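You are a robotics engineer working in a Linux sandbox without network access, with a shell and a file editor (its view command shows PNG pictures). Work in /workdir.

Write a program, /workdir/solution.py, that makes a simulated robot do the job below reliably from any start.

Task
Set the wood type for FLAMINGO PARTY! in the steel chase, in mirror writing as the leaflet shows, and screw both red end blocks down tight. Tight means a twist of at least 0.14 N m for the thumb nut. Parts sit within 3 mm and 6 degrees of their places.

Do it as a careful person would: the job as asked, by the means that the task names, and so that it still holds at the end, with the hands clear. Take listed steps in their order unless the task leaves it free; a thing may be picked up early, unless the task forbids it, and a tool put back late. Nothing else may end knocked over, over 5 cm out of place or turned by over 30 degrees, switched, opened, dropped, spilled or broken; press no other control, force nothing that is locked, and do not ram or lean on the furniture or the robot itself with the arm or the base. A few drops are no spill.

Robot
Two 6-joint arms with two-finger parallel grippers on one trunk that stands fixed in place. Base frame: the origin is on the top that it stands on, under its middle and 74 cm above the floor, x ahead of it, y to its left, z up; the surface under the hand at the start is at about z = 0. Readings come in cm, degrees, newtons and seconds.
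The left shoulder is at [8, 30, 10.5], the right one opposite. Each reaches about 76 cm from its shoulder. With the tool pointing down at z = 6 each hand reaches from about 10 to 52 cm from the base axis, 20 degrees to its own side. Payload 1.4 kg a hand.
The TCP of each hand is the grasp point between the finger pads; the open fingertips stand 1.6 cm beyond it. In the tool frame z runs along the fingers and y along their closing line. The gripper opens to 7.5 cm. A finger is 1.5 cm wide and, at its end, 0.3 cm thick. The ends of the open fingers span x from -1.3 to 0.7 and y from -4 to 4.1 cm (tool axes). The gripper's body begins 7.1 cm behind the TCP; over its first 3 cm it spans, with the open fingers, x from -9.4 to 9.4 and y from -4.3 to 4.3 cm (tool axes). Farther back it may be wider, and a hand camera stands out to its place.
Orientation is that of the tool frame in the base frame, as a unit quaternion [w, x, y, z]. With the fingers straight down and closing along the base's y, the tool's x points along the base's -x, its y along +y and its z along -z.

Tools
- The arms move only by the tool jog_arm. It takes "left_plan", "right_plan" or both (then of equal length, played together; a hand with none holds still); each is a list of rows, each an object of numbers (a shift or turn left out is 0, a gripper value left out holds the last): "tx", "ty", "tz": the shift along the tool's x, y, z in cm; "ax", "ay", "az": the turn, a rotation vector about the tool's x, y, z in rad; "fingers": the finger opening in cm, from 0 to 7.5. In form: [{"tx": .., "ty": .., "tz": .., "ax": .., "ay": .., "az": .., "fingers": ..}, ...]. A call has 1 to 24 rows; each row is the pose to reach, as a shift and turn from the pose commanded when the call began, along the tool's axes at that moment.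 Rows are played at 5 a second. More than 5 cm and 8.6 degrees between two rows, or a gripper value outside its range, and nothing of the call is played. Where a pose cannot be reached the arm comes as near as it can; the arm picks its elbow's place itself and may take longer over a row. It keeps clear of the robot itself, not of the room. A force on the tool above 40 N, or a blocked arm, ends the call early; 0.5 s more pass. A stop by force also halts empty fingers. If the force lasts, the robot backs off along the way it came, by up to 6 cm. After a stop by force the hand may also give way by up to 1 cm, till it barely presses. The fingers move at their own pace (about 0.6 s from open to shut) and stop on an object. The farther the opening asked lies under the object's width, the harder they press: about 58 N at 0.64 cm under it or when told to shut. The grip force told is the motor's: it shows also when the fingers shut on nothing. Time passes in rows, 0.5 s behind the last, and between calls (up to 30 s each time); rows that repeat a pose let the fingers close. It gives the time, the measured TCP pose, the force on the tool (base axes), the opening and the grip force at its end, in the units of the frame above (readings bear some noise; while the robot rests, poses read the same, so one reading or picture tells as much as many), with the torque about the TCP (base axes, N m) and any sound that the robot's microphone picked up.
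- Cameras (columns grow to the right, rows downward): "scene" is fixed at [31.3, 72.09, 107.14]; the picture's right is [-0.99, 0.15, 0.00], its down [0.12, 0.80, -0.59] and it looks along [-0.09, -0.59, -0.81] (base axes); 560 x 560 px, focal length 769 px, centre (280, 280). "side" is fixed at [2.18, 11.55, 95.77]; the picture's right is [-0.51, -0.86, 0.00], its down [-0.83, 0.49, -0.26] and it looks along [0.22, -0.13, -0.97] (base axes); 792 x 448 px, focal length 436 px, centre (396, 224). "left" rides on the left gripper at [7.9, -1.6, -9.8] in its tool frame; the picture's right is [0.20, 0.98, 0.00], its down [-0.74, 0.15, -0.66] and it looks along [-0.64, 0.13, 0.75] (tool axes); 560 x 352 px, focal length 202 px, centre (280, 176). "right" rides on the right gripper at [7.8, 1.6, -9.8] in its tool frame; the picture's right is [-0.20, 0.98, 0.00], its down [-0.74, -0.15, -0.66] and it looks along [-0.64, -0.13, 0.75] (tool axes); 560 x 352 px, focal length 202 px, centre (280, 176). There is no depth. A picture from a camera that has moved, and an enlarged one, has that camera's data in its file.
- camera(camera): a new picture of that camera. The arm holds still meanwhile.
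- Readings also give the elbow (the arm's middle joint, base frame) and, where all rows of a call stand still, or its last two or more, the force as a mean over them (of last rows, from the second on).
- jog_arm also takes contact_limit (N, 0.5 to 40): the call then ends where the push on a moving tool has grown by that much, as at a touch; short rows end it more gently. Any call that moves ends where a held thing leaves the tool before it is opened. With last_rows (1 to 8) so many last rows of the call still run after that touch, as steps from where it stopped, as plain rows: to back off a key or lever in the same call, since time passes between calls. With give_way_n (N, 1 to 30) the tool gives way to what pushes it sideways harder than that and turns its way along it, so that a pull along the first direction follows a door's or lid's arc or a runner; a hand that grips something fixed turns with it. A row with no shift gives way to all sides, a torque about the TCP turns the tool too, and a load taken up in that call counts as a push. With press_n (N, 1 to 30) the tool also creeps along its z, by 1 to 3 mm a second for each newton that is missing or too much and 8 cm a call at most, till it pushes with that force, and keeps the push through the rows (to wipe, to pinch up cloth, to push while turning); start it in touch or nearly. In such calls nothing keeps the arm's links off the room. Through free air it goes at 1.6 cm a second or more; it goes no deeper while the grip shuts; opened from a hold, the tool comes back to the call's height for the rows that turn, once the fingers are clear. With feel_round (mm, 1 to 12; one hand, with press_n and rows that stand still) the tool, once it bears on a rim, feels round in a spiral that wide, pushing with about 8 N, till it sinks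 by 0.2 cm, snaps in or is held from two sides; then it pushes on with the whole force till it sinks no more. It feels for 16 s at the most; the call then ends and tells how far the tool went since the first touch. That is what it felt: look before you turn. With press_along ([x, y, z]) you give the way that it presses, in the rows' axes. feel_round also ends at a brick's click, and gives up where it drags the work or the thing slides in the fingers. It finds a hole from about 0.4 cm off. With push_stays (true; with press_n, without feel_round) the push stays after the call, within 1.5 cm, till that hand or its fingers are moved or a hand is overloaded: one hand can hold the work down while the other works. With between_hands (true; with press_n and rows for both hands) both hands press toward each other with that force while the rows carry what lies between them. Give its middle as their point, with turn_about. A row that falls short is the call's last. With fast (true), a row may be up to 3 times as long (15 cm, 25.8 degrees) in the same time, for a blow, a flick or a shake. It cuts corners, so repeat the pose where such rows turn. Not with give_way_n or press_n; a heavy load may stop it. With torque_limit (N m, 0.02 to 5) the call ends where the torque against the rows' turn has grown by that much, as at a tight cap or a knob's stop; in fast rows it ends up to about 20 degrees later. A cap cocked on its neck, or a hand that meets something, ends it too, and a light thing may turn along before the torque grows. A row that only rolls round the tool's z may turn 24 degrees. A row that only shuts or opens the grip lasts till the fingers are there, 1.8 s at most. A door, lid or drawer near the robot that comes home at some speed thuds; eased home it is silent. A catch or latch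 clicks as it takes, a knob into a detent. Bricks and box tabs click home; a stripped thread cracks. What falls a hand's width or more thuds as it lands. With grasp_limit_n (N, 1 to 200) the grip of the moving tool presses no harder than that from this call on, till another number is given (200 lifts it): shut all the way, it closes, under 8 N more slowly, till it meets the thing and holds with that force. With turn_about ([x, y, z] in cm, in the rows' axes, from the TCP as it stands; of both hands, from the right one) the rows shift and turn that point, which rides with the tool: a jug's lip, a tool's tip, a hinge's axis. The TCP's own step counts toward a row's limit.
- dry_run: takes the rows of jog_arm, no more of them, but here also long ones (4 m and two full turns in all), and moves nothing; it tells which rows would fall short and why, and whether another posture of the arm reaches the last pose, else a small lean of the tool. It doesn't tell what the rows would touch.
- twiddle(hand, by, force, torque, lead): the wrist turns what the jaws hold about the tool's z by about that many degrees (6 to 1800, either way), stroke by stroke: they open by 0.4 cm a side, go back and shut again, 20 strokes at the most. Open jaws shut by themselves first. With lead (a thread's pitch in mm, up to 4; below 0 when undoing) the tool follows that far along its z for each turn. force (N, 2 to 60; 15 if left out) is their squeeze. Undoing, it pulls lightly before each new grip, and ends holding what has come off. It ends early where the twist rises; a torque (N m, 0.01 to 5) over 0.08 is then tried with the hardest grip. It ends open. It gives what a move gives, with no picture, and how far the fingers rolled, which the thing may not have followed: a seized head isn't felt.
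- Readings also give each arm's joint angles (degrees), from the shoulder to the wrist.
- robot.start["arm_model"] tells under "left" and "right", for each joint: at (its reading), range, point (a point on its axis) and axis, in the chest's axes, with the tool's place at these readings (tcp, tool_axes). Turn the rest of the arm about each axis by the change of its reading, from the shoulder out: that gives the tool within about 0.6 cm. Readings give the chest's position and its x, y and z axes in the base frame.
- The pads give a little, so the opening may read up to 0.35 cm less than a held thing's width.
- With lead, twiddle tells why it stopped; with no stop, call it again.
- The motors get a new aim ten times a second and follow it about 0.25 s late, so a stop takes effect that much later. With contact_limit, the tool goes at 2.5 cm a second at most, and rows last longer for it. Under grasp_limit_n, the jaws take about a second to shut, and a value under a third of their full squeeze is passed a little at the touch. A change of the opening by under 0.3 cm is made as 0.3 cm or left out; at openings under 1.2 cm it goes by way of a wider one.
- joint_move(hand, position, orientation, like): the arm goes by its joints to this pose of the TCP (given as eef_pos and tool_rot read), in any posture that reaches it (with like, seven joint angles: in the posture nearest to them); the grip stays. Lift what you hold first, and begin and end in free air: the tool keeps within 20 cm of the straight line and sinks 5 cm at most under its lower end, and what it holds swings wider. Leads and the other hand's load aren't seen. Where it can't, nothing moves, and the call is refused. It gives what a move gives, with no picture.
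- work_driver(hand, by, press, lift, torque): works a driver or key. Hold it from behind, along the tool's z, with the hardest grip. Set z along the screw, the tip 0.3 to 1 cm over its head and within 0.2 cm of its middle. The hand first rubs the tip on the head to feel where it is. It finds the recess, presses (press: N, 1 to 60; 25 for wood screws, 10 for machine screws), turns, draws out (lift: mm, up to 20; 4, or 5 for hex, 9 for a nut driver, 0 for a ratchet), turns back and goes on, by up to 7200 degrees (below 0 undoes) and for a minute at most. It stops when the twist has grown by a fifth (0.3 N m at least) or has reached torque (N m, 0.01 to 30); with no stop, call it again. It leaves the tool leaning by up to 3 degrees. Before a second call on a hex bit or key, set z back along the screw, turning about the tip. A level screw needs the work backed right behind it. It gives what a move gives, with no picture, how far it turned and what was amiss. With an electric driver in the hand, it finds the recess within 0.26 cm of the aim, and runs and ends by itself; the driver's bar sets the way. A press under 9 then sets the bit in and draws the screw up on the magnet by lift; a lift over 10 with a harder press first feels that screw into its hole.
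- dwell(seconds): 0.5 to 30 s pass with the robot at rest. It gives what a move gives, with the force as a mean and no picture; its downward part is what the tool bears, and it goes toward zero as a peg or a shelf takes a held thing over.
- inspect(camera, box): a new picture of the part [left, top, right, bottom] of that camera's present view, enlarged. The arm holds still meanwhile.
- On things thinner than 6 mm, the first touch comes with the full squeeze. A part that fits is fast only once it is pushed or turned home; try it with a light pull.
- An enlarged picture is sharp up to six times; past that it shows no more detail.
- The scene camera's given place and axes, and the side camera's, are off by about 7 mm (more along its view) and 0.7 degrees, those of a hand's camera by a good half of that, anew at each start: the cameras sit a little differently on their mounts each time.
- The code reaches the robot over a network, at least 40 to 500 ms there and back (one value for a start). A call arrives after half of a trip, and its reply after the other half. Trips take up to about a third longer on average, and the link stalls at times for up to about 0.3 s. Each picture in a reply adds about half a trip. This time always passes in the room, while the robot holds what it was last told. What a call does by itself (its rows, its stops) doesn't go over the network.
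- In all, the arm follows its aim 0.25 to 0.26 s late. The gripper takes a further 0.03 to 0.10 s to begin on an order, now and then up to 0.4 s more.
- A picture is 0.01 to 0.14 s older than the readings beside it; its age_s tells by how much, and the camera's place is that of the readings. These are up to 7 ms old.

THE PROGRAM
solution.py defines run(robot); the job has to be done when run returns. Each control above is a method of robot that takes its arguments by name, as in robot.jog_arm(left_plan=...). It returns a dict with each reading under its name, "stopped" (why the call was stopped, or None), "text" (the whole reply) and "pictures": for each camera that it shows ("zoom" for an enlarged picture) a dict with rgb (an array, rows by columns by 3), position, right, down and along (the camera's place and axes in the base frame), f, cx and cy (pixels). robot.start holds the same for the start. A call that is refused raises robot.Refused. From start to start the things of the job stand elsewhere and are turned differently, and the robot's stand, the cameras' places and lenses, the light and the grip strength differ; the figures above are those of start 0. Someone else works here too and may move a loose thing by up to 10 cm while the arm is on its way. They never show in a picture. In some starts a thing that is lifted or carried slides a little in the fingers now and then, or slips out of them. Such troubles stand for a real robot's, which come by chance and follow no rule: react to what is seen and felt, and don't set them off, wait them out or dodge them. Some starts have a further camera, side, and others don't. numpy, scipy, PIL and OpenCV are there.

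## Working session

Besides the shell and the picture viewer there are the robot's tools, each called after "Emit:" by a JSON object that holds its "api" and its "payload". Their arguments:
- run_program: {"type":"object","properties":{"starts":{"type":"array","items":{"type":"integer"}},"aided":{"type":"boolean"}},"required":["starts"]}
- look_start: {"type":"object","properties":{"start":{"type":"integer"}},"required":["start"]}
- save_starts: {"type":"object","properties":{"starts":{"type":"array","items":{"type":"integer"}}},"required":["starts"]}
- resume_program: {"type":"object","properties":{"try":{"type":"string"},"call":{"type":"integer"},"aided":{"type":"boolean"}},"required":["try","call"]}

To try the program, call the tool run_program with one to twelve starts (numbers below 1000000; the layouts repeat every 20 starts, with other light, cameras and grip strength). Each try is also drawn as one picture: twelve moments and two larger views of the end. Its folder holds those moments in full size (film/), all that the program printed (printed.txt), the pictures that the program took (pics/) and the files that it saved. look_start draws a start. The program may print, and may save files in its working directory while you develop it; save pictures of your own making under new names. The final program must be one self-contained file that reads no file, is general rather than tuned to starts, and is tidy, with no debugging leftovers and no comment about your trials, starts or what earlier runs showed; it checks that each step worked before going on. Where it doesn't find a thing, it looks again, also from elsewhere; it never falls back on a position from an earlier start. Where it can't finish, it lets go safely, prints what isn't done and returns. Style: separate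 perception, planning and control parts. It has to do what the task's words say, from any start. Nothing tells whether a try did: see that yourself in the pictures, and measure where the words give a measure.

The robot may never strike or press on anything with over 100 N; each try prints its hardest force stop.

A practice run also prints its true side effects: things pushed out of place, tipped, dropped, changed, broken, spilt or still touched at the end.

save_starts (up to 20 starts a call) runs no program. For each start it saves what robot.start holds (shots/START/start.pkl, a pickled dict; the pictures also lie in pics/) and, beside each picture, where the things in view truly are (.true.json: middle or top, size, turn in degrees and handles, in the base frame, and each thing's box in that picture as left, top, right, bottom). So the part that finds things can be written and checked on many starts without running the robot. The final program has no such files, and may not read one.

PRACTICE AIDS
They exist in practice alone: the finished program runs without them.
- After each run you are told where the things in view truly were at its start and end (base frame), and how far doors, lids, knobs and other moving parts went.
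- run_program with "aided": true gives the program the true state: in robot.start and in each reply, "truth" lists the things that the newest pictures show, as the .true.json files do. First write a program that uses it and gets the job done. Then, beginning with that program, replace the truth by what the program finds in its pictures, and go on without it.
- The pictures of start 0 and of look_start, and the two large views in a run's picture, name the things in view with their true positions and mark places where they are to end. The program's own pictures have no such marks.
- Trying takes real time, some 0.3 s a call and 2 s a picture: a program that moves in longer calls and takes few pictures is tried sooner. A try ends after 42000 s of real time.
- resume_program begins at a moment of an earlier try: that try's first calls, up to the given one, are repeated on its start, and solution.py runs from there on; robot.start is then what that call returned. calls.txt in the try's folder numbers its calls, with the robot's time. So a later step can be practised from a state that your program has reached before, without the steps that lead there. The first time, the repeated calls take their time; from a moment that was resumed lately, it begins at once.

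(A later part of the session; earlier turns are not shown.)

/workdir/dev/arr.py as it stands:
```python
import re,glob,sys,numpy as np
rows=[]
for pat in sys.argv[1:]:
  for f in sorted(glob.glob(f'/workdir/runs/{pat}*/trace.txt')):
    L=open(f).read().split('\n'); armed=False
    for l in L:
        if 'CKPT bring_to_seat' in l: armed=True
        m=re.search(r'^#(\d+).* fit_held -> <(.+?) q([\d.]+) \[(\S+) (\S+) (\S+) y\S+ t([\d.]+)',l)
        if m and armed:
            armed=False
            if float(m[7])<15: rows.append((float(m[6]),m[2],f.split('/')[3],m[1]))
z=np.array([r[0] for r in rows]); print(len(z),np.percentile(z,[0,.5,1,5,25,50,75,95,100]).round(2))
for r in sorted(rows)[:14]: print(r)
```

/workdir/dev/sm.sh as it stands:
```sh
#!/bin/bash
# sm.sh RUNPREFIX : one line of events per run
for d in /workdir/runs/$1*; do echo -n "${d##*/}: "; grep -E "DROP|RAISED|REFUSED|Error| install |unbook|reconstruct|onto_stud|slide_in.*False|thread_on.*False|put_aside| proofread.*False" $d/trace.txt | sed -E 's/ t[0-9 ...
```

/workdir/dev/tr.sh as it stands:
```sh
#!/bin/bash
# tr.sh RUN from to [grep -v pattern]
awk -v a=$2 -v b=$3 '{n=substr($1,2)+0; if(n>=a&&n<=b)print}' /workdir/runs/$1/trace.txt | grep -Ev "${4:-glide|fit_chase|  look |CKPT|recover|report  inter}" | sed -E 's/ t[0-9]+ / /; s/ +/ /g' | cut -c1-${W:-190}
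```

Emit:
{"api": "run_program", "payload": {"starts": [330,331,332,333,334,335,336,337,338,339,321,320]}}

```text
start 330: the program ran to its end; ended at 280 s after 243 calls; force stops 0; side effects: none; picture: runs/053_start330/film.png
truly, at the start (base frame, cm): type chase middle [31.6, -4.5, 1.7], turned -89.0 degrees; letter block middle [27.3, -26.8, 1.8], turned -89.0 degrees; letter block middle [34.3, -21.2, 1.8], turned -89.0 degrees; letter block middle [40.9, 17.5, 1.8], turned -89.0 degrees; letter block middle [32.2, -26.3, 1.8], turned 101.0 degrees; letter block middle [48.4, 5.1, 1.8], turned 26.0 degrees; letter block middle [34.4, -32.4, 1.8], turned -89.0 degrees; letter block middle [41.3, -26.7, 1.8], turned -89.0 degrees; letter block middle [33.9, 17.4, 1.8], turned -89.0 degrees; flamingo block middle [33.8, 23.0, 1.8], turned -89.0 degrees; letter block middle [26.9, 11.8, 1.8], turned -89.0 degrees; letter block middle [25.8, -34.9, 1.8], turned 9.0 degrees; letter block middle [33.9, 11.8, 1.8], turned -89.0 degrees; letter block middle [27.3, -21.2, 1.8], turned -89.0 degrees; letter block middle [26.8, 23.0, 1.8], turned -89.0 degrees; exclamation block middle [41.3, -21.1, 1.8], turned -89.0 degrees
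truly, at the end (base frame, cm): type chase middle [31.6, -4.5, 1.7], turned -89.0 degrees; letter block middle [34.3, -13.1, 2.2], turned -89.0 degrees; letter block middle [34.3, -11.5, 2.2], turned -89.0 degrees; letter block middle [34.3, -9.7, 2.2], turned -89.0 degrees; letter block middle [34.3, -7.7, 2.2], turned -89.0 degrees; letter block middle [40.5, 11.3, 1.8], turned 61.0 degrees; letter block middle [34.4, -32.4, 1.8], turned -89.0 degrees; letter block middle [41.3, -26.7, 1.8], turned -89.0 degrees; letter block middle [33.9, 17.4, 1.8], turned -89.0 degrees; flamingo block middle [33.8, 23.0, 1.8], turned -89.0 degrees; letter block middle [26.9, 11.7, 1.8], turned -89.0 degrees; letter block middle [25.8, -34.9, 1.8], turned 9.0 degrees; letter block middle [33.9, 11.8, 1.8], turned -89.0 degrees; letter block middle [27.3, -21.3, 1.8], turned -89.0 degrees; letter block middle [26.8, 22.9, 1.8], turned -89.0 degrees; exclamation block middle [41.3, -21.1, 1.8], turned -89.0 degrees
Stopped: the left arm can't get there.
Not in place or not tight: I, N, G, O, flamingo, P, A, R, T, Y, !, balloon, end block, end block, thumb nut, thumb nut
calls 243 t 279.7 cpu 40

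start 331: the program ran to its end; ended at 1255 s after 904 calls; force stops 0; side effects: none; picture: runs/053_start331/film.png
truly, at the start (base frame, cm): type chase middle [25.7, 6.1, 1.7], turned -93.0 degrees; letter block middle [20.2, -15.9, 1.8], turned -93.0 degrees; letter block middle [27.4, -10.6, 1.8], turned -93.0 degrees; letter block middle [36.3, 27.6, 1.8], turned -93.0 degrees; letter block middle [27.2, -16.2, 1.8], turned -93.0 degrees; letter block middle [43.1, 14.9, 1.8], turned 117.0 degrees; letter block middle [26.9, -21.8, 1.8], turned -93.0 degrees; letter block middle [34.2, -16.6, 1.8], turned -93.0 degrees; letter block middle [29.3, 27.9, 1.8], turned -93.0 degrees; flamingo block middle [29.5, 33.5, 1.8], turned -93.0 degrees; letter block middle [22.0, 22.6, 1.8], turned -93.0 degrees; letter block middle [21.7, -28.0, 1.5], turned -8.0 degrees; letter block middle [29.0, 22.3, 1.8], turned -93.0 degrees; letter block middle [20.5, -10.3, 1.8], turned -93.0 degrees; letter block middle [22.5, 33.8, 1.8], turned -93.0 degrees; exclamation block middle [34.4, -11.0, 1.8], turned -93.0 degrees
truly, at the end (base frame, cm): type chase middle [25.6, 6.1, 1.7], turned -93.0 degrees; letter block middle [27.9, -2.6, 2.2], turned -93.0 degrees; letter block middle [28.0, -1.0, 2.2], turned -93.0 degrees; letter block middle [28.1, 0.8, 2.2], turned -93.0 degrees; letter block middle [28.1, 2.8, 2.2], turned -93.0 degrees; letter block middle [28.3, 4.4, 2.2], turned 87.0 degrees; letter block middle [28.3, 5.9, 2.2], turned -93.0 degrees; letter block middle [28.4, 7.8, 2.2], turned -93.0 degrees; letter block middle [28.5, 9.7, 2.2], turned -93.0 degrees; flamingo block middle [22.6, -2.1, 2.2], turned -93.0 degrees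; letter block middle [22.6, -0.2, 2.2], turned -93.0 degrees; letter block middle [22.7, 1.6, 2.2], turned -93.0 degrees; letter block middle [22.8, 3.5, 2.2], turned -93.0 degrees; letter block middle [22.9, 5.4, 2.2], turned -93.0 degrees; letter block middle [23.0, 7.2, 2.2], turned -93.0 degrees; exclamation block middle [23.1, 8.8, 2.2], turned -93.0 degrees
calls 904 t 1255.3 cpu 70

start 332: the program ran to its end; ended at 724 s after 680 calls; force stops 0; side effects: none; picture: runs/053_start332/film.png
truly, at the start (base frame, cm): type chase middle [30.8, -4.3, 1.7], turned -91.0 degrees; letter block middle [26.1, -26.6, 1.8], turned -91.0 degrees; letter block middle [33.1, -21.0, 1.8], turned -91.0 degrees; letter block middle [40.6, 17.5, 1.8], turned -91.0 degrees; letter block middle [33.1, -26.6, 1.8], turned -91.0 degrees; letter block middle [49.3, 4.7, 1.8], turned 153.0 degrees; letter block middle [33.0, -32.2, 1.8], turned -91.0 degrees; letter block middle [40.1, -26.7, 1.8], turned -91.0 degrees; letter block middle [33.6, 17.6, 1.8], turned -91.0 degrees; flamingo block middle [33.7, 23.2, 1.8], turned -91.0 degrees; letter block middle [26.5, 12.0, 1.8], turned -91.0 degrees; letter block middle [27.7, -35.3, 1.8], turned -128.0 degrees; letter block middle [33.5, 12.0, 1.8], turned -91.0 degrees; letter block middle [26.1, -21.0, 1.8], turned -91.0 degrees; letter block middle [26.7, 23.2, 1.8], turned -91.0 degrees; exclamation block middle [40.1, -21.1, 1.8], turned -91.0 degrees
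truly, at the end (base frame, cm): type chase middle [30.7, -4.4, 1.7], turned -91.0 degrees; letter block middle [33.3, -13.0, 2.2], turned -91.0 degrees; letter block middle [33.3, -11.4, 2.2], turned -91.0 degrees; letter block middle [28.0, -9.0, 2.2], turned -91.0 degrees; letter block middle [33.4, -7.6, 2.2], turned -91.0 degrees; letter block middle [33.4, -6.0, 2.2], turned 89.0 degrees; letter block middle [33.4, -4.5, 2.2], turned -91.0 degrees; letter block middle [33.4, -2.6, 2.2], turned -91.0 degrees; letter block middle [33.5, -0.6, 2.2], turned -91.0 degrees; flamingo block middle [28.0, -12.7, 2.2], turned -91.0 degrees; letter block middle [28.0, -10.8, 2.2], turned -91.0 degrees; letter block middle [33.3, -9.6, 2.2], turned -91.0 degrees; letter block middle [28.0, -7.0, 2.2], turned -91.0 degrees; letter block middle [28.0, -5.2, 2.2], turned -91.0 degrees; letter block middle [28.1, -3.4, 2.2], turned -91.0 degrees; exclamation block middle [28.1, -1.8, 2.2], turned -91.0 degrees
Stopped: the right arm can't get there.
Not in place or not tight: thumb nut, thumb nut
calls 680 t 723.8 cpu 113

start 333: the program ran to its end; ended at 1278 s after 808 calls; force stops 0; side effects: none; picture: runs/053_start333/film.png
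truly, at the start (base frame, cm): type chase middle [26.2, -9.3, 1.7], turned -90.0 degrees; letter block middle [21.7, -31.6, 1.8], turned -90.0 degrees; letter block middle [28.7, -26.0, 1.8], turned -90.0 degrees; letter block middle [35.7, 12.6, 1.8], turned -90.0 degrees; letter block middle [28.7, -31.6, 1.8], turned -90.0 degrees; letter block middle [43.0, 1.8, 1.8], turned 36.0 degrees; letter block middle [28.7, -37.2, 1.8], turned -90.0 degrees; letter block middle [35.7, -31.6, 1.8], turned -90.0 degrees; letter block middle [28.7, 12.6, 1.8], turned -90.0 degrees; flamingo block middle [28.7, 18.2, 1.8], turned -90.0 degrees; letter block middle [21.7, 7.0, 1.8], turned -90.0 degrees; letter block middle [18.0, -48.6, 1.2], turned -4.0 degrees; letter block middle [28.7, 7.0, 1.8], turned -90.0 degrees; letter block middle [21.7, -26.0, 1.8], turned -90.0 degrees; letter block middle [21.7, 18.2, 1.8], turned -90.0 degrees; exclamation block middle [38.2, -24.8, 1.8], turned -152.0 degrees
truly, at the end (base frame, cm): type chase middle [26.0, -9.3, 1.7], turned -90.0 degrees; letter block middle [28.8, -17.9, 2.2], turned -90.0 degrees; letter block middle [28.7, -16.4, 2.2], turned -90.0 degrees; letter block middle [28.8, -14.6, 2.2], turned -90.0 degrees; letter block middle [28.7, -12.6, 2.2], turned -90.0 degrees; letter block middle [28.7, -10.9, 2.2], turned 90.0 degrees; letter block middle [28.7, -9.4, 2.2], turned -90.0 degrees; letter block middle [28.7, -7.6, 2.2], turned -90.0 degrees; letter block middle [28.7, -5.6, 2.2], turned -90.0 degrees; flamingo block middle [23.3, -17.7, 2.2], turned -90.0 degrees; letter block middle [23.4, -15.8, 2.2], turned -90.0 degrees; letter block middle [23.3, -14.0, 2.2], turned -90.0 degrees; letter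 block middle [23.4, -12.0, 2.2], turned -90.0 degrees; letter block middle [23.3, -10.2, 2.2], turned -90.0 degrees; letter block middle [23.4, -8.4, 2.2], turned -90.0 degrees; exclamation block middle [23.3, -6.8, 2.2], turned -90.0 degrees
calls 808 t 1278.1 cpu 53

start 334: the program ran to its end; ended at 1268 s after 905 calls; force stops 0; side effects: none; picture: runs/053_start334/film.png
truly, at the start (base frame, cm): type chase middle [31.2, -4.3, 1.7], turned -90.0 degrees; letter block middle [26.7, -26.6, 1.8], turned -90.0 degrees; letter block middle [33.7, -21.0, 1.8], turned -90.0 degrees; letter block middle [40.7, 17.6, 1.8], turned -90.0 degrees; letter block middle [33.7, -26.6, 1.8], turned -90.0 degrees; letter block middle [47.7, 7.5, 1.8], turned 97.0 degrees; letter block middle [33.7, -32.2, 1.8], turned -90.0 degrees; letter block middle [40.7, -26.6, 1.8], turned -90.0 degrees; letter block middle [33.7, 17.6, 1.8], turned -90.0 degrees; flamingo block middle [33.7, 23.2, 1.8], turned -90.0 degrees; letter block middle [26.7, 12.0, 1.8], turned -90.0 degrees; letter block middle [16.1, -35.2, 1.2], turned -74.0 degrees; letter block middle [33.7, 12.0, 1.8], turned -90.0 degrees; letter block middle [26.7, -21.0, 1.8], turned -90.0 degrees; letter block middle [26.7, 23.2, 1.8], turned -90.0 degrees; exclamation block middle [40.7, -21.0, 1.8], turned -90.0 degrees
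truly, at the end (base frame, cm): type chase middle [31.1, -4.4, 1.7], turned -90.0 degrees; letter block middle [33.8, -13.0, 2.2], turned -90.0 degrees; letter block middle [33.8, -11.4, 2.2], turned -90.0 degrees; letter block middle [33.8, -9.6, 2.2], turned -90.0 degrees; letter block middle [33.8, -7.6, 2.2], turned -90.0 degrees; letter block middle [33.8, -6.0, 2.2], turned 90.0 degrees; letter block middle [33.8, -4.5, 2.2], turned -90.0 degrees; letter block middle [33.8, -2.6, 2.2], turned -90.0 degrees; letter block middle [33.9, -0.6, 2.2], turned -90.0 degrees; flamingo block middle [28.4, -12.7, 2.2], turned -90.0 degrees; letter block middle [28.4, -10.8, 2.2], turned -90.0 degrees; letter block middle [28.4, -9.0, 2.2], turned -90.0 degrees; letter block middle [28.4, -7.1, 2.2], turned -90.0 degrees; letter block middle [28.4, -5.2, 2.2], turned -90.0 degrees; letter block middle [28.5, -3.4, 2.2], turned -90.0 degrees; exclamation block middle [28.4, -1.9, 2.2], turned -90.0 degrees
calls 905 t 1268.3 cpu 68

start 335: the program ran to its end; ended at 1367 s after 843 calls; force stops 0; side effects: none; picture: runs/053_start335/film.png
truly, at the start (base frame, cm): type chase middle [26.2, -9.3, 1.7], turned -90.0 degrees; letter block middle [21.7, -31.6, 1.8], turned -90.0 degrees; letter block middle [28.7, -26.0, 1.8], turned -90.0 degrees; letter block middle [35.7, 12.6, 1.8], turned -90.0 degrees; letter block middle [25.9, -30.8, 1.8], turned 178.0 degrees; letter block middle [35.7, 7.0, 1.8], turned -90.0 degrees; letter block middle [28.7, -37.2, 1.8], turned -90.0 degrees; letter block middle [35.7, -31.6, 1.8], turned -90.0 degrees; letter block middle [28.7, 12.6, 1.8], turned -90.0 degrees; flamingo block middle [28.7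, 18.2, 1.8], turned -90.0 degrees; letter block middle [21.7, 7.0, 1.8], turned -90.0 degrees; letter block middle [17.4, -43.5, 1.5], turned 149.0 degrees; letter block middle [28.7, 7.0, 1.8], turned -90.0 degrees; letter block middle [21.7, -26.0, 1.8], turned -90.0 degrees; letter block middle [21.7, 18.2, 1.8], turned -90.0 degrees; exclamation block middle [35.7, -26.0, 1.8], turned -90.0 degrees
truly, at the end (base frame, cm): type chase middle [26.1, -9.3, 1.7], turned -90.0 degrees; letter block middle [28.8, -18.0, 2.2], turned -90.0 degrees; letter block middle [28.8, -16.4, 2.2], turned -90.0 degrees; letter block middle [23.4, -14.0, 2.2], turned -90.0 degrees; letter block middle [28.8, -12.6, 2.2], turned -90.0 degrees; letter block middle [28.8, -10.9, 2.2], turned -90.0 degrees; letter block middle [28.8, -9.4, 2.2], turned -90.0 degrees; letter block middle [28.8, -7.6, 2.2], turned -90.0 degrees; letter block middle [28.8, -5.6, 2.2], turned -90.0 degrees; flamingo block middle [23.4, -17.7, 2.2], turned -90.0 degrees; letter block middle [23.3, -15.8, 2.2], turned -90.0 degrees; letter block middle [28.8, -14.6, 2.2], turned -90.0 degrees; letter block middle [23.4, -12.0, 2.2], turned -90.0 degrees; letter block middle [23.4, -10.2, 2.2], turned -90.0 degrees; letter block middle [23.4, -8.4, 2.2], turned -90.0 degrees; exclamation block middle [23.4, -6.8, 2.2], turned -90.0 degrees
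calls 843 t 1366.9 cpu 58

start 336: the program ran to its end; ended at 1228 s after 858 calls; force stops 0; side effects: none; picture: runs/053_start336/film.png
truly, at the start (base frame, cm): type chase middle [31.2, -4.3, 1.7], turned -90.0 degrees; letter block middle [26.7, -26.6, 1.8], turned -90.0 degrees; letter block middle [33.7, -21.0, 1.8], turned -90.0 degrees; letter block middle [40.7, 17.6, 1.8], turned -90.0 degrees; letter block middle [31.8, -26.3, 1.8], turned -149.0 degrees; letter block middle [40.7, 12.0, 1.8], turned -90.0 degrees; letter block middle [33.7, -32.2, 1.8], turned -90.0 degrees; letter block middle [40.7, -26.6, 1.8], turned -90.0 degrees; letter block middle [33.7, 17.6, 1.8], turned -90.0 degrees; flamingo block middle [33.7, 23.2, 1.8], turned -90.0 degrees; letter block middle [26.7, 12.0, 1.8], turned -90.0 degrees; letter block middle [16.0, -40.7, 1.2], turned -174.0 degrees; letter block middle [33.7, 12.0, 1.8], turned -90.0 degrees; letter block middle [26.7, -21.0, 1.8], turned -90.0 degrees; letter block middle [26.7, 23.2, 1.8], turned -90.0 degrees; exclamation block middle [40.7, -21.0, 1.8], turned -90.0 degrees
truly, at the end (base frame, cm): type chase middle [31.1, -4.3, 1.7], turned -90.0 degrees; letter block middle [33.8, -12.9, 2.2], turned -90.0 degrees; letter block middle [33.8, -11.4, 2.2], turned -90.0 degrees; letter block middle [33.8, -9.6, 2.2], turned -90.0 degrees; letter block middle [33.8, -7.5, 2.2], turned -90.0 degrees; letter block middle [33.8, -5.9, 2.2], turned -90.0 degrees; letter block middle [33.8, -4.4, 2.2], turned -90.0 degrees; letter block middle [33.8, -2.6, 2.2], turned -90.0 degrees; letter block middle [33.8, -0.6, 2.2], turned -90.0 degrees; flamingo block middle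 [28.4, -12.7, 2.2], turned -90.0 degrees; letter block middle [28.4, -10.8, 2.2], turned -90.0 degrees; letter block middle [28.4, -9.0, 2.2], turned -90.0 degrees; letter block middle [28.4, -7.0, 2.2], turned -90.0 degrees; letter block middle [28.4, -5.2, 2.2], turned -90.0 degrees; letter block middle [28.4, -3.4, 2.2], turned -90.0 degrees; exclamation block middle [28.4, -1.8, 2.2], turned -90.0 degrees
calls 858 t 1228.3 cpu 63

start 337: the program ran to its end; ended at 1092 s after 837 calls; force stops 0; side effects: none; picture: runs/053_start337/film.png
truly, at the start (base frame, cm): type chase middle [31.2, -4.3, 1.7], turned -90.0 degrees; letter block middle [26.7, -26.6, 1.8], turned -90.0 degrees; letter block middle [33.7, -21.0, 1.8], turned -90.0 degrees; letter block middle [40.7, 17.6, 1.8], turned -90.0 degrees; letter block middle [33.7, -26.6, 1.8], turned -90.0 degrees; letter block middle [42.6, 12.2, 1.8], turned 50.0 degrees; letter block middle [33.7, -32.2, 1.8], turned -90.0 degrees; letter block middle [40.7, -26.6, 1.8], turned -90.0 degrees; letter block middle [33.7, 17.6, 1.8], turned -90.0 degrees; flamingo block middle [33.7, 23.2, 1.8], turned -90.0 degrees; letter block middle [26.7, 12.0, 1.8], turned -90.0 degrees; letter block middle [23.7, -31.2, 1.8], turned -125.0 degrees; letter block middle [33.7, 12.0, 1.8], turned -90.0 degrees; letter block middle [26.7, 23.2, 1.8], turned -90.0 degrees; exclamation block middle [40.7, -21.0, 1.8], turned -90.0 degrees; balloon block middle [26.7, 17.6, 1.8], turned -90.0 degrees
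truly, at the end (base frame, cm): type chase middle [31.1, -4.3, 1.7], turned -90.0 degrees; letter block middle [33.8, -12.9, 2.2], turned -90.0 degrees; letter block middle [33.8, -11.4, 2.2], turned -90.0 degrees; letter block middle [28.4, -9.0, 2.2], turned -90.0 degrees; letter block middle [33.8, -7.6, 2.2], turned -90.0 degrees; letter block middle [33.8, -5.9, 2.2], turned 90.0 degrees; letter block middle [33.8, -4.4, 2.2], turned -90.0 degrees; letter block middle [33.8, -2.6, 2.2], turned -90.0 degrees; letter block middle [33.8, -0.6, 2.2], turned -90.0 degrees; flamingo block middle [28.4, -12.7, 2.2], turned -90.0 degrees; letter block middle [28.4, -10.8, 2.2], turned -90.0 degrees; letter block middle [33.8, -9.6, 2.2], turned -90.0 degrees; letter block middle [28.4, -7.0, 2.2], turned -90.0 degrees; letter block middle [28.4, -5.2, 2.2], turned -90.0 degrees; letter block middle [28.4, -3.4, 2.2], turned -90.0 degrees; exclamation block middle [28.4, -1.8, 2.2], turned -90.0 degrees
calls 837 t 1092.0 cpu 54

start 338: the program ran to its end; ended at 1630 s after 950 calls; force stops 0; side effects: none; picture: runs/053_start338/film.png
truly, at the start (base frame, cm): type chase middle [31.2, -14.3, 1.7], turned -90.0 degrees; letter block middle [26.7, -36.6, 1.8], turned -90.0 degrees; letter block middle [33.7, -31.0, 1.8], turned -90.0 degrees; letter block middle [40.7, 7.6, 1.8], turned -90.0 degrees; letter block middle [31.2, -36.6, 1.8], turned -132.0 degrees; letter block middle [43.4, 1.4, 1.8], turned -58.0 degrees; letter block middle [33.7, -42.2, 1.8], turned -90.0 degrees; letter block middle [40.7, -36.6, 1.8], turned -90.0 degrees; letter block middle [33.7, 7.6, 1.8], turned -90.0 degrees; flamingo block middle [33.7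, 13.2, 1.8], turned -90.0 degrees; letter block middle [26.7, 2.0, 1.8], turned -90.0 degrees; letter block middle [11.9, -43.3, 1.2], turned 177.0 degrees; letter block middle [33.7, 2.0, 1.8], turned -90.0 degrees; letter block middle [26.7, -31.0, 1.8], turned -90.0 degrees; letter block middle [26.7, 13.2, 1.8], turned -90.0 degrees; exclamation block middle [40.7, -31.0, 1.8], turned -90.0 degrees
truly, at the end (base frame, cm): type chase middle [31.0, -14.3, 1.7], turned -90.0 degrees; letter block middle [33.7, -22.9, 2.2], turned -90.0 degrees; letter block middle [33.7, -21.4, 2.2], turned -90.0 degrees; letter block middle [33.7, -19.6, 2.2], turned -90.0 degrees; letter block middle [33.7, -17.5, 2.2], turned -90.0 degrees; letter block middle [33.7, -15.9, 2.2], turned -90.0 degrees; letter block middle [33.7, -14.4, 2.2], turned -90.0 degrees; letter block middle [33.7, -12.6, 2.2], turned -90.0 degrees; letter block middle [33.7, -10.6, 2.2], turned -90.0 degrees; flamingo block middle [28.3, -22.7, 2.2], turned -90.0 degrees; letter block middle [28.3, -20.8, 2.2], turned -90.0 degrees; letter block middle [28.3, -19.0, 2.2], turned -90.0 degrees; letter block middle [28.3, -17.1, 2.2], turned -90.0 degrees; letter block middle [28.3, -15.2, 2.2], turned -90.0 degrees; letter block middle [28.3, -13.4, 2.2], turned -90.0 degrees; exclamation block middle [28.3, -11.8, 2.2], turned -90.0 degrees
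calls 950 t 1630.0 cpu 88

start 339: the program ran to its end; ended at 1390 s after 830 calls; force stops 0; side effects: none; picture: runs/053_start339/film.png
truly, at the start (base frame, cm): type chase middle [31.3, 5.4, 1.7], turned -89.0 degrees; letter block middle [27.1, -17.0, 1.8], turned -89.0 degrees; letter block middle [34.0, -11.3, 1.8], turned -89.0 degrees; letter block middle [40.5, 27.4, 1.8], turned -89.0 degrees; letter block middle [34.1, -16.9, 1.8], turned -89.0 degrees; letter block middle [46.3, 16.9, 1.8], turned 165.0 degrees; letter block middle [34.1, -22.5, 1.8], turned -89.0 degrees; letter block middle [41.1, -16.8, 1.8], turned -89.0 degrees; letter block middle [33.5, 27.3, 1.8], turned -89.0 degrees; flamingo block middle [33.4, 32.9, 1.8], turned -89.0 degrees; letter block middle [26.6, 21.6, 1.8], turned -89.0 degrees; letter block middle [27.0, -27.8, 1.8], turned 117.0 degrees; letter block middle [33.6, 21.7, 1.8], turned -89.0 degrees; letter block middle [27.0, -11.4, 1.8], turned -89.0 degrees; letter block middle [26.4, 32.8, 1.8], turned -89.0 degrees; exclamation block middle [41.0, -11.2, 1.8], turned -89.0 degrees
truly, at the end (base frame, cm): type chase middle [31.2, 5.3, 1.7], turned -89.0 degrees; letter block middle [33.9, -3.3, 2.2], turned -89.0 degrees; letter block middle [33.9, -1.7, 2.2], turned -89.0 degrees; letter block middle [34.0, 0.1, 2.2], turned -89.0 degrees; letter block middle [33.9, 2.1, 2.2], turned -89.0 degrees; letter block middle [33.9, 3.8, 2.2], turned 91.0 degrees; letter block middle [33.9, 5.3, 2.2], turned -89.0 degrees; letter block middle [33.8, 7.1, 2.2], turned -89.0 degrees; letter block middle [33.8, 9.1, 2.2], turned -89.0 degrees; flamingo block middle [28.6, -3.1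, 2.2], turned -89.0 degrees; letter block middle [28.5, -1.2, 2.2], turned -89.0 degrees; letter block middle [28.5, 0.7, 2.2], turned -89.0 degrees; letter block middle [28.5, 2.6, 2.2], turned -89.0 degrees; letter block middle [28.5, 4.4, 2.2], turned -89.0 degrees; letter block middle [28.5, 6.3, 2.2], turned -89.0 degrees; exclamation block middle [28.4, 7.8, 2.2], turned -90.0 degrees
calls 830 t 1389.4 cpu 55

start 321: the program ran to its end; ended at 981 s after 796 calls; force stops 0; side effects: none; picture: runs/053_start321/film.png
truly, at the start (base frame, cm): type chase middle [31.2, 0.7, 1.7], turned -90.0 degrees; letter block middle [26.7, -21.6, 1.8], turned -90.0 degrees; letter block middle [33.7, -16.0, 1.8], turned -90.0 degrees; letter block middle [40.7, 22.6, 1.8], turned -90.0 degrees; letter block middle [33.7, -21.6, 1.8], turned -90.0 degrees; letter block middle [40.7, 17.0, 1.8], turned -90.0 degrees; letter block middle [33.7, -27.2, 1.8], turned -90.0 degrees; letter block middle [40.7, -21.6, 1.8], turned -90.0 degrees; letter block middle [33.7, 22.6, 1.8], turned -90.0 degrees; flamingo block middle [33.7, 28.2, 1.8], turned -90.0 degrees; letter block middle [26.7, 17.0, 1.8], turned -90.0 degrees; letter block middle [23.4, -33.9, 1.5], turned -122.0 degrees; letter block middle [33.7, 17.0, 1.8], turned -90.0 degrees; letter block middle [26.7, -16.0, 1.8], turned -90.0 degrees; letter block middle [26.7, 28.2, 1.8], turned -90.0 degrees; exclamation block middle [41.5, -16.2, 1.8], turned 86.0 degrees
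truly, at the end (base frame, cm): type chase middle [31.1, 0.6, 1.7], turned -90.0 degrees; letter block middle [33.8, -8.0, 2.2], turned -90.0 degrees; letter block middle [33.8, -6.4, 2.2], turned -90.0 degrees; letter block middle [28.4, -4.0, 2.2], turned -90.0 degrees; letter block middle [33.8, -2.6, 2.2], turned -90.0 degrees; letter block middle [33.8, -0.9, 2.2], turned -90.0 degrees; letter block middle [33.8, 0.5, 2.2], turned -90.0 degrees; letter block middle [33.8, 2.4, 2.2], turned -90.0 degrees; letter block middle [33.8, 4.4, 2.2], turned -90.0 degrees; flamingo block middle [28.4, -7.7, 2.2], turned -90.0 degrees; letter block middle [28.4, -5.8, 2.2], turned -90.0 degrees; letter block middle [33.8, -4.6, 2.2], turned -90.0 degrees; letter block middle [28.4, -2.1, 2.2], turned -90.0 degrees; letter block middle [28.4, -0.2, 2.2], turned -90.0 degrees; letter block middle [28.4, 1.6, 2.2], turned -90.0 degrees; exclamation block middle [28.4, 3.1, 2.2], turned -90.0 degrees
Stopped: the right arm can't get there.
Not in place or not tight: thumb nut
calls 796 t 981.1 cpu 120

start 320: the program ran to its end; ended at 1223 s after 889 calls; force stops 0; side effects: none; picture: runs/053_start320/film.png
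truly, at the start (base frame, cm): type chase middle [26.2, 0.7, 1.7], turned -90.0 degrees; letter block middle [21.7, -21.6, 1.8], turned -90.0 degrees; letter block middle [28.7, -16.0, 1.8], turned -90.0 degrees; letter block middle [35.7, 22.6, 1.8], turned -90.0 degrees; letter block middle [28.7, -21.6, 1.8], turned -90.0 degrees; letter block middle [38.1, 16.8, 1.8], turned 78.0 degrees; letter block middle [28.7, -27.2, 1.8], turned -90.0 degrees; letter block middle [36.6, -21.5, 1.8], turned 28.0 degrees; letter block middle [28.7, 22.6, 1.8], turned -90.0 degrees; flamingo block middle [28.7, 28.2, 1.8], turned -90.0 degrees; letter block middle [21.7, 17.0, 1.8], turned -90.0 degrees; letter block middle [22.6, -33.2, 1.6], turned 127.0 degrees; letter block middle [28.7, 17.0, 1.8], turned -90.0 degrees; letter block middle [21.7, -16.0, 1.8], turned -90.0 degrees; letter block middle [21.7, 28.2, 1.8], turned -90.0 degrees; exclamation block middle [35.7, -16.0, 1.8], turned -90.0 degrees
truly, at the end (base frame, cm): type chase middle [26.1, 0.7, 1.7], turned -90.0 degrees; letter block middle [28.8, -7.9, 2.2], turned -90.0 degrees; letter block middle [28.8, -6.4, 2.2], turned -90.0 degrees; letter block middle [28.8, -4.6, 2.2], turned -90.0 degrees; letter block middle [28.8, -2.6, 2.2], turned -90.0 degrees; letter block middle [28.8, -0.9, 2.2], turned 90.0 degrees; letter block middle [28.8, 0.6, 2.2], turned -90.0 degrees; letter block middle [28.8, 2.4, 2.2], turned -90.0 degrees; letter block middle [28.9, 4.4, 2.2], turned -90.0 degrees; flamingo block middle [23.4, -7.7, 2.2], turned -90.0 degrees; letter block middle [23.4, -5.8, 2.2], turned -90.0 degrees; letter block middle [23.4, -4.0, 2.2], turned -90.0 degrees; letter block middle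 [23.4, -2.0, 2.2], turned -90.0 degrees; letter block middle [23.4, -0.2, 2.2], turned -90.0 degrees; letter block middle [23.4, 1.6, 2.2], turned -90.0 degrees; exclamation block middle [23.4, 3.2, 2.2], turned -90.0 degrees
calls 889 t 1223.2 cpu 61
```

```bash
cd /workdir/dev && W=130 ./sm.sh 053; python arr.py 053
```

```text
053_start320: [F,L,A,M,I,N] #198 G regrasp aside [G,O,fl,P,A,R,T,Y,!,ba,en,en,th] #674 thumb nut isnt where it was [th] 
053_start321: [F,L,A,M,I] #175 N isnt where it was [N,G,O,fl,P,A,R,T,Y,!,ba,en,en] #549 R:thumb nut? q0.92 t0 [th] #694 right arm cant get there aside #718 right arm cant get there #722 right arm cant get there #725 right arm cant get there #728 right arm cant get there #731 right arm cant get there #734 right arm cant get there #737 right arm cant get there #740 right arm cant get there #743 right arm cant get there #746 right arm cant get there #749 right arm cant get there #752 right arm cant get there #755 right arm cant get there #758 right arm cant get there #761 right arm cant get there #764 right arm cant get there #767 right arm cant get there #770 right arm cant get there #773 right arm cant get there #776 right arm cant get there #779 right arm cant get there #782 right arm cant get there #785 right arm cant get there aside 
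053_start330: [F,L,A,M] #147 ! was taken for I #165 I regrasp #169 left arm cant get there #172 left arm cant get there #175 left arm cant get there #178 left arm cant get there #181 left arm cant get there #184 left arm cant get there #187 left arm cant get there #190 left arm cant get there #193 left arm cant get there #196 left arm cant get there #199 left arm cant get there #202 left arm cant get there #205 left arm cant get there #208 left arm cant get there #211 left arm cant get there #214 left arm cant get there #217 left arm cant get there #220 left arm cant get there #223 left arm cant get there #226 left arm cant get there #229 left arm cant get there #232 left arm cant get there aside 
053_start331: #49 F isnt where it was [F,L,A,M,I,N,G,O,fl,P] #306 A regrasp aside [A,R,T,Y,!,ba,en,en] #547 R:thumb nut? q0.99 t0 [th] #720 thumb nut needs another grasp #728 thumb nut regrasp aside [th] 
053_start332: [F,L,A,M] #150 ! was taken for I [I,N,G,O,fl,P,A,R,T,Y,!] #448 balloon regrasp aside [ba,en,en] #599 right arm cant get there #603 right arm cant get there #606 right arm cant get there #609 right arm cant get there #612 right arm cant get there #615 right arm cant get there #618 right arm cant get there #621 right arm cant get there #624 right arm cant get there #627 right arm cant get there #630 right arm cant get there #633 right arm cant get there #636 right arm cant get there #639 right arm cant get there #642 right arm cant get there #645 right arm cant get there #648 right arm cant get there #651 right arm cant get there #654 right arm cant get there #657 right arm cant get there #660 right arm cant get there #663 right arm cant get there #666 right arm cant get there #669 right arm cant get there aside 
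053_start333: [F,L,A,M,I,N,G,O,fl,P,A,R,T] #375 left arm was stopped: stopped in row 5 left hand: held thing left tool; commanded pose is now measured one [Y,!] #433 fingers didnt get round balloon [ba,en,en,th,th] 
053_start334: [F,L,A,M,I,N,G,O,fl,P] #321 A regrasp aside [A,R,T,Y,!,ba,en,en,th,th] 
053_start335: [F,L,A,M,I] #173 right arm was stopped: stopped in row 5 right hand: held thing left tool; commanded pose is now measured one [N,G,O,fl,P,A,R,T] #396 Y regrasp aside [Y,!,ba,en,en,th,th] 
053_start336: [F,L,A,M,I,N,G,O,fl,P,A,R,T,Y,!,ba,en,en,th] #686 thumb nut regrasp #694 something lies where thumb nut was to go aside [th] 
053_start337: [F,L,A,M,I,N,G,O,fl,P,A,R,T,Y,!,ba,en,en,th] #678 thumb nut needs another grasp #683 thumb nut needs another grasp [th] 
053_start338: [F,L,A] #125 M isnt where it was [M] #164 left arm cant get there aside #191 left arm cant get there aside [I,N,G,O] #322 flamingo regrasp aside [fl,P,A,R,T,Y,!,ba] #573 R:end block? q0.02 t54 [en] #609 no hand can take end block [en,th] #789 thumb nut regrasp aside [th] 
053_start339: [F,L,A,M,I,N,G,O,fl,P,A,R,T,Y,!,ba] #472 end block regrasp aside [en,en,th,th] 
236 [4.39 4.49 4.5  4.61 4.79 4.88 4.99 5.17 5.45]
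(4.39, 'thumb nut', '053_start339', '679')
(4.49, '!', '053_start321', '407')
(4.5, 'end block', '053_start337', '512')
(4.51, 'end block', '053_start334', '565')
(4.52, 'thumb nut', '053_start337', '704')
(4.54, '!', '053_start320', '425')
(4.55, 'thumb nut', '053_start336', '541')
(4.58, 'I', '053_start332', '166')
(4.58, 'end block', '053_start332', '552')
(4.61, 'thumb nut', '053_start332', '675')
(4.61, 'thumb nut', '053_start334', '761')
(4.61, 'thumb nut', '053_start336', '718')
(4.61, 'thumb nut', '053_start337', '544')
(4.63, '!', '053_start338', '509')
```

```bash
cd /workdir/dev && ls && W=170 ./tr.sh 053_start332 585 610; grep -n "def can_reach" -A22 src/p4.py; grep -n "def carry_over" -A25 src/p6.py
```

```text
arr.py
base0.py
blocks.pkl
build.sh
cal.pkl
drops.py
e0.py
e1.py
e10.py
e11.py
e12.py
e2.py
e3.py
e4.py
e5.py
e6.py
e7.py
e8.py
e9.py
ed.py
fake.py
fin.py
final_v1.py
final_v2.py
glyphs.pkl
harness.py
lags.pkl
lib.py
mont.py
pm.py
replay.py
res.sh
slides.py
sm.sh
src
src_bak1
src_bak10
src_bak11
src_bak12
src_bak13
src_bak14
src_bak15
src_bak2
src_bak3
src_bak4
src_bak5
src_bak6
src_bak7
src_bak8
src_bak9
summ.py
t1.py
t10.py
t11.py
t12.py
t13.py
t14.py
t15.py
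t16.py
t17.py
t18.py
t19.py
t2.py
t20.py
t21.py
t22.py
t23.py
t24.py
t25.py
t26.py
t27.py
t28.py
t29.py
t3.py
t30.py
t31.py
t32.py
t33.py
t34.py
t35.py
t36.py
t37.py
t38.py
t39.py
t4.py
t40.py
t41.py
t42.py
t43.py
t44.py
t45.py
t46.py
t47.py
t48.py
t49.py
t5.py
t50.py
t51.py
t52.py
t53.py
t54.py
t55.py
t56.py
t57.py
t58.py
t59.py
t6.py
t60.py
t61.py
t62.py
t63.py
t64.py
t65.py
t66.py
t67.py
t68.py
t69.py
t7.py
t70.py
t71.py
t72.py
t73.py
t74.py
t75.py
t76.py
t77.py
t78.py
t79.py
t8.py
t80.py
t81.py
t82.py
t83.py
t84.py
t85.py
t86.py
t87.py
t88.py
t9.py
tr.sh
txt.py
v.py
views.pkl
vis0.py
#586 fit_seated -> <end block q0.74 [-7.80 8.35 0.67 y-1.0 t1.3]>
#586 look_at_seat end block 0.00 -> <end block q0.74 [-7.80 8.35 0.67 y-1.0 t1.3]>
#586 install end block [-2.70 8.31 0.42 y0.0 t0.0]
#586 find thumb nut -> None
#587 choose_grasp thumb nut [2.70 8.31 1.32 y0.0 t0.0] -> (G(right c1.0 d1 o3.3 [10.79 -20.50 1.95 y16.4 t0.0]) <thumb nut q0.99 [10.79 -20.50 -0.00 y-3.6 t0.0]>)
#591 identify -> <thumb nut q0.98 [10.79 -20.48 -0.00 y-2.8 t0.0]>
#596 grip right 0 w 1.82 [10.87 -20.48 1.99 y17.0 t0.1]
#597 fetch thumb nut [2.70 8.31 1.32 y0.0 t0.0] -> None
#599 travel RAISED Interrupted("the right arm can't get there")
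#600 grip right 0 w 1.82 [10.95 -20.52 5.22 y17.0 t0.2]
#603 travel RAISED Interrupted("the right arm can't get there")
#604 grip right 0 w 1.82 [11.06 -20.49 6.18 y17.0 t0.3]
#606 travel RAISED Interrupted("the right arm can't get there")
#607 grip right 0 w 1.82 [11.06 -20.49 6.18 y17.0 t0.3]
#609 travel RAISED Interrupted("the right arm can't get there")
#610 grip right 0 w 1.82 [11.06 -20.49 6.18 y17.0 t0.3]
192:    def can_reach(self, *poses, margin=0.5):
193-        """Asks the robot, which knows its own body, whether the arm can take these poses."""
194-        inwards = shift(*margin * unit(self.model.foot - poses[-1][:2, 3]))
195-        postures, room = self.model.joints_for([inwards @ pose for pose in poses])
196-        if room.min() < 0:
197-            return False
198-        way = np.linspace(self.joints, postures[0], 7)[1:-1]
199-        try:
200-            reply = self.robot.dry_run(**{f'{self.side}_plan': self.rows([*way, *postures])})
201-        except self.robot.Refused:
202-            return False
203-        short = next((value for key, value in reply.items() if 'fall short' in key), '')
204-        return all(int(row) <= len(way) for row in re.findall(r'\d+', short.split('(')[0]))
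205-
206-    def relax(self):
207-        """Takes the push off whatever the hand touches."""
208-        self.call([self.joints + self.bias])
209-
210-    def grip(self, opening):
211-        self.call([self.aim, self.aim], opening)
212-
213-    def has(self, span):
214-        """Whether the fingers are shut on something that wide."""
200:    def carry_over(self, pose):
201-        """Takes the load over a pose, and looks how it lies in the fingers by then."""
202-        hand, lowest = self.load.hand, self.load.above(pose)
203-        higher = (shift(z=extra) @ lowest for extra in (HEADROOM, HEADROOM / 2))
204-        hand.travel(next(filter(hand.can_reach, higher), lowest))
205-        self.inspect_load()
206-
207-    def inspect_load(self):
208-        load = self.load
209-        self.scout.look(load.hand.side)
210-        if not load.is_held:
211-            raise Interrupted(f'the {load.shape.name} has slipped out')
212-        closeup = self.eyes.closeup(apply(load.pose, load.shape.middle), load.shape.radius + 0.3, 80)
213-        part = fit_held(behind_type(closeup, self.bench, load.shape, load.pose), load.hand.pose, load.shape, load.hold)
214-        if part.quality > 0.45:
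215-            load.hold = inv(load.hand.pose) @ part.pose
216-
217-    def let_go(self, gap):
218-        load = self.load
219-        load.hand.relax()
220-        load.hand.grip(load.span + 2 * gap)
221-        self.last_seen, self.load = load.pose[:3, 3], None
222-        load.hand.rise()
223-
224-    def put_aside(self, seat):
225-        """Leaves the load on the mat, where it can be taken in a better way."""
```

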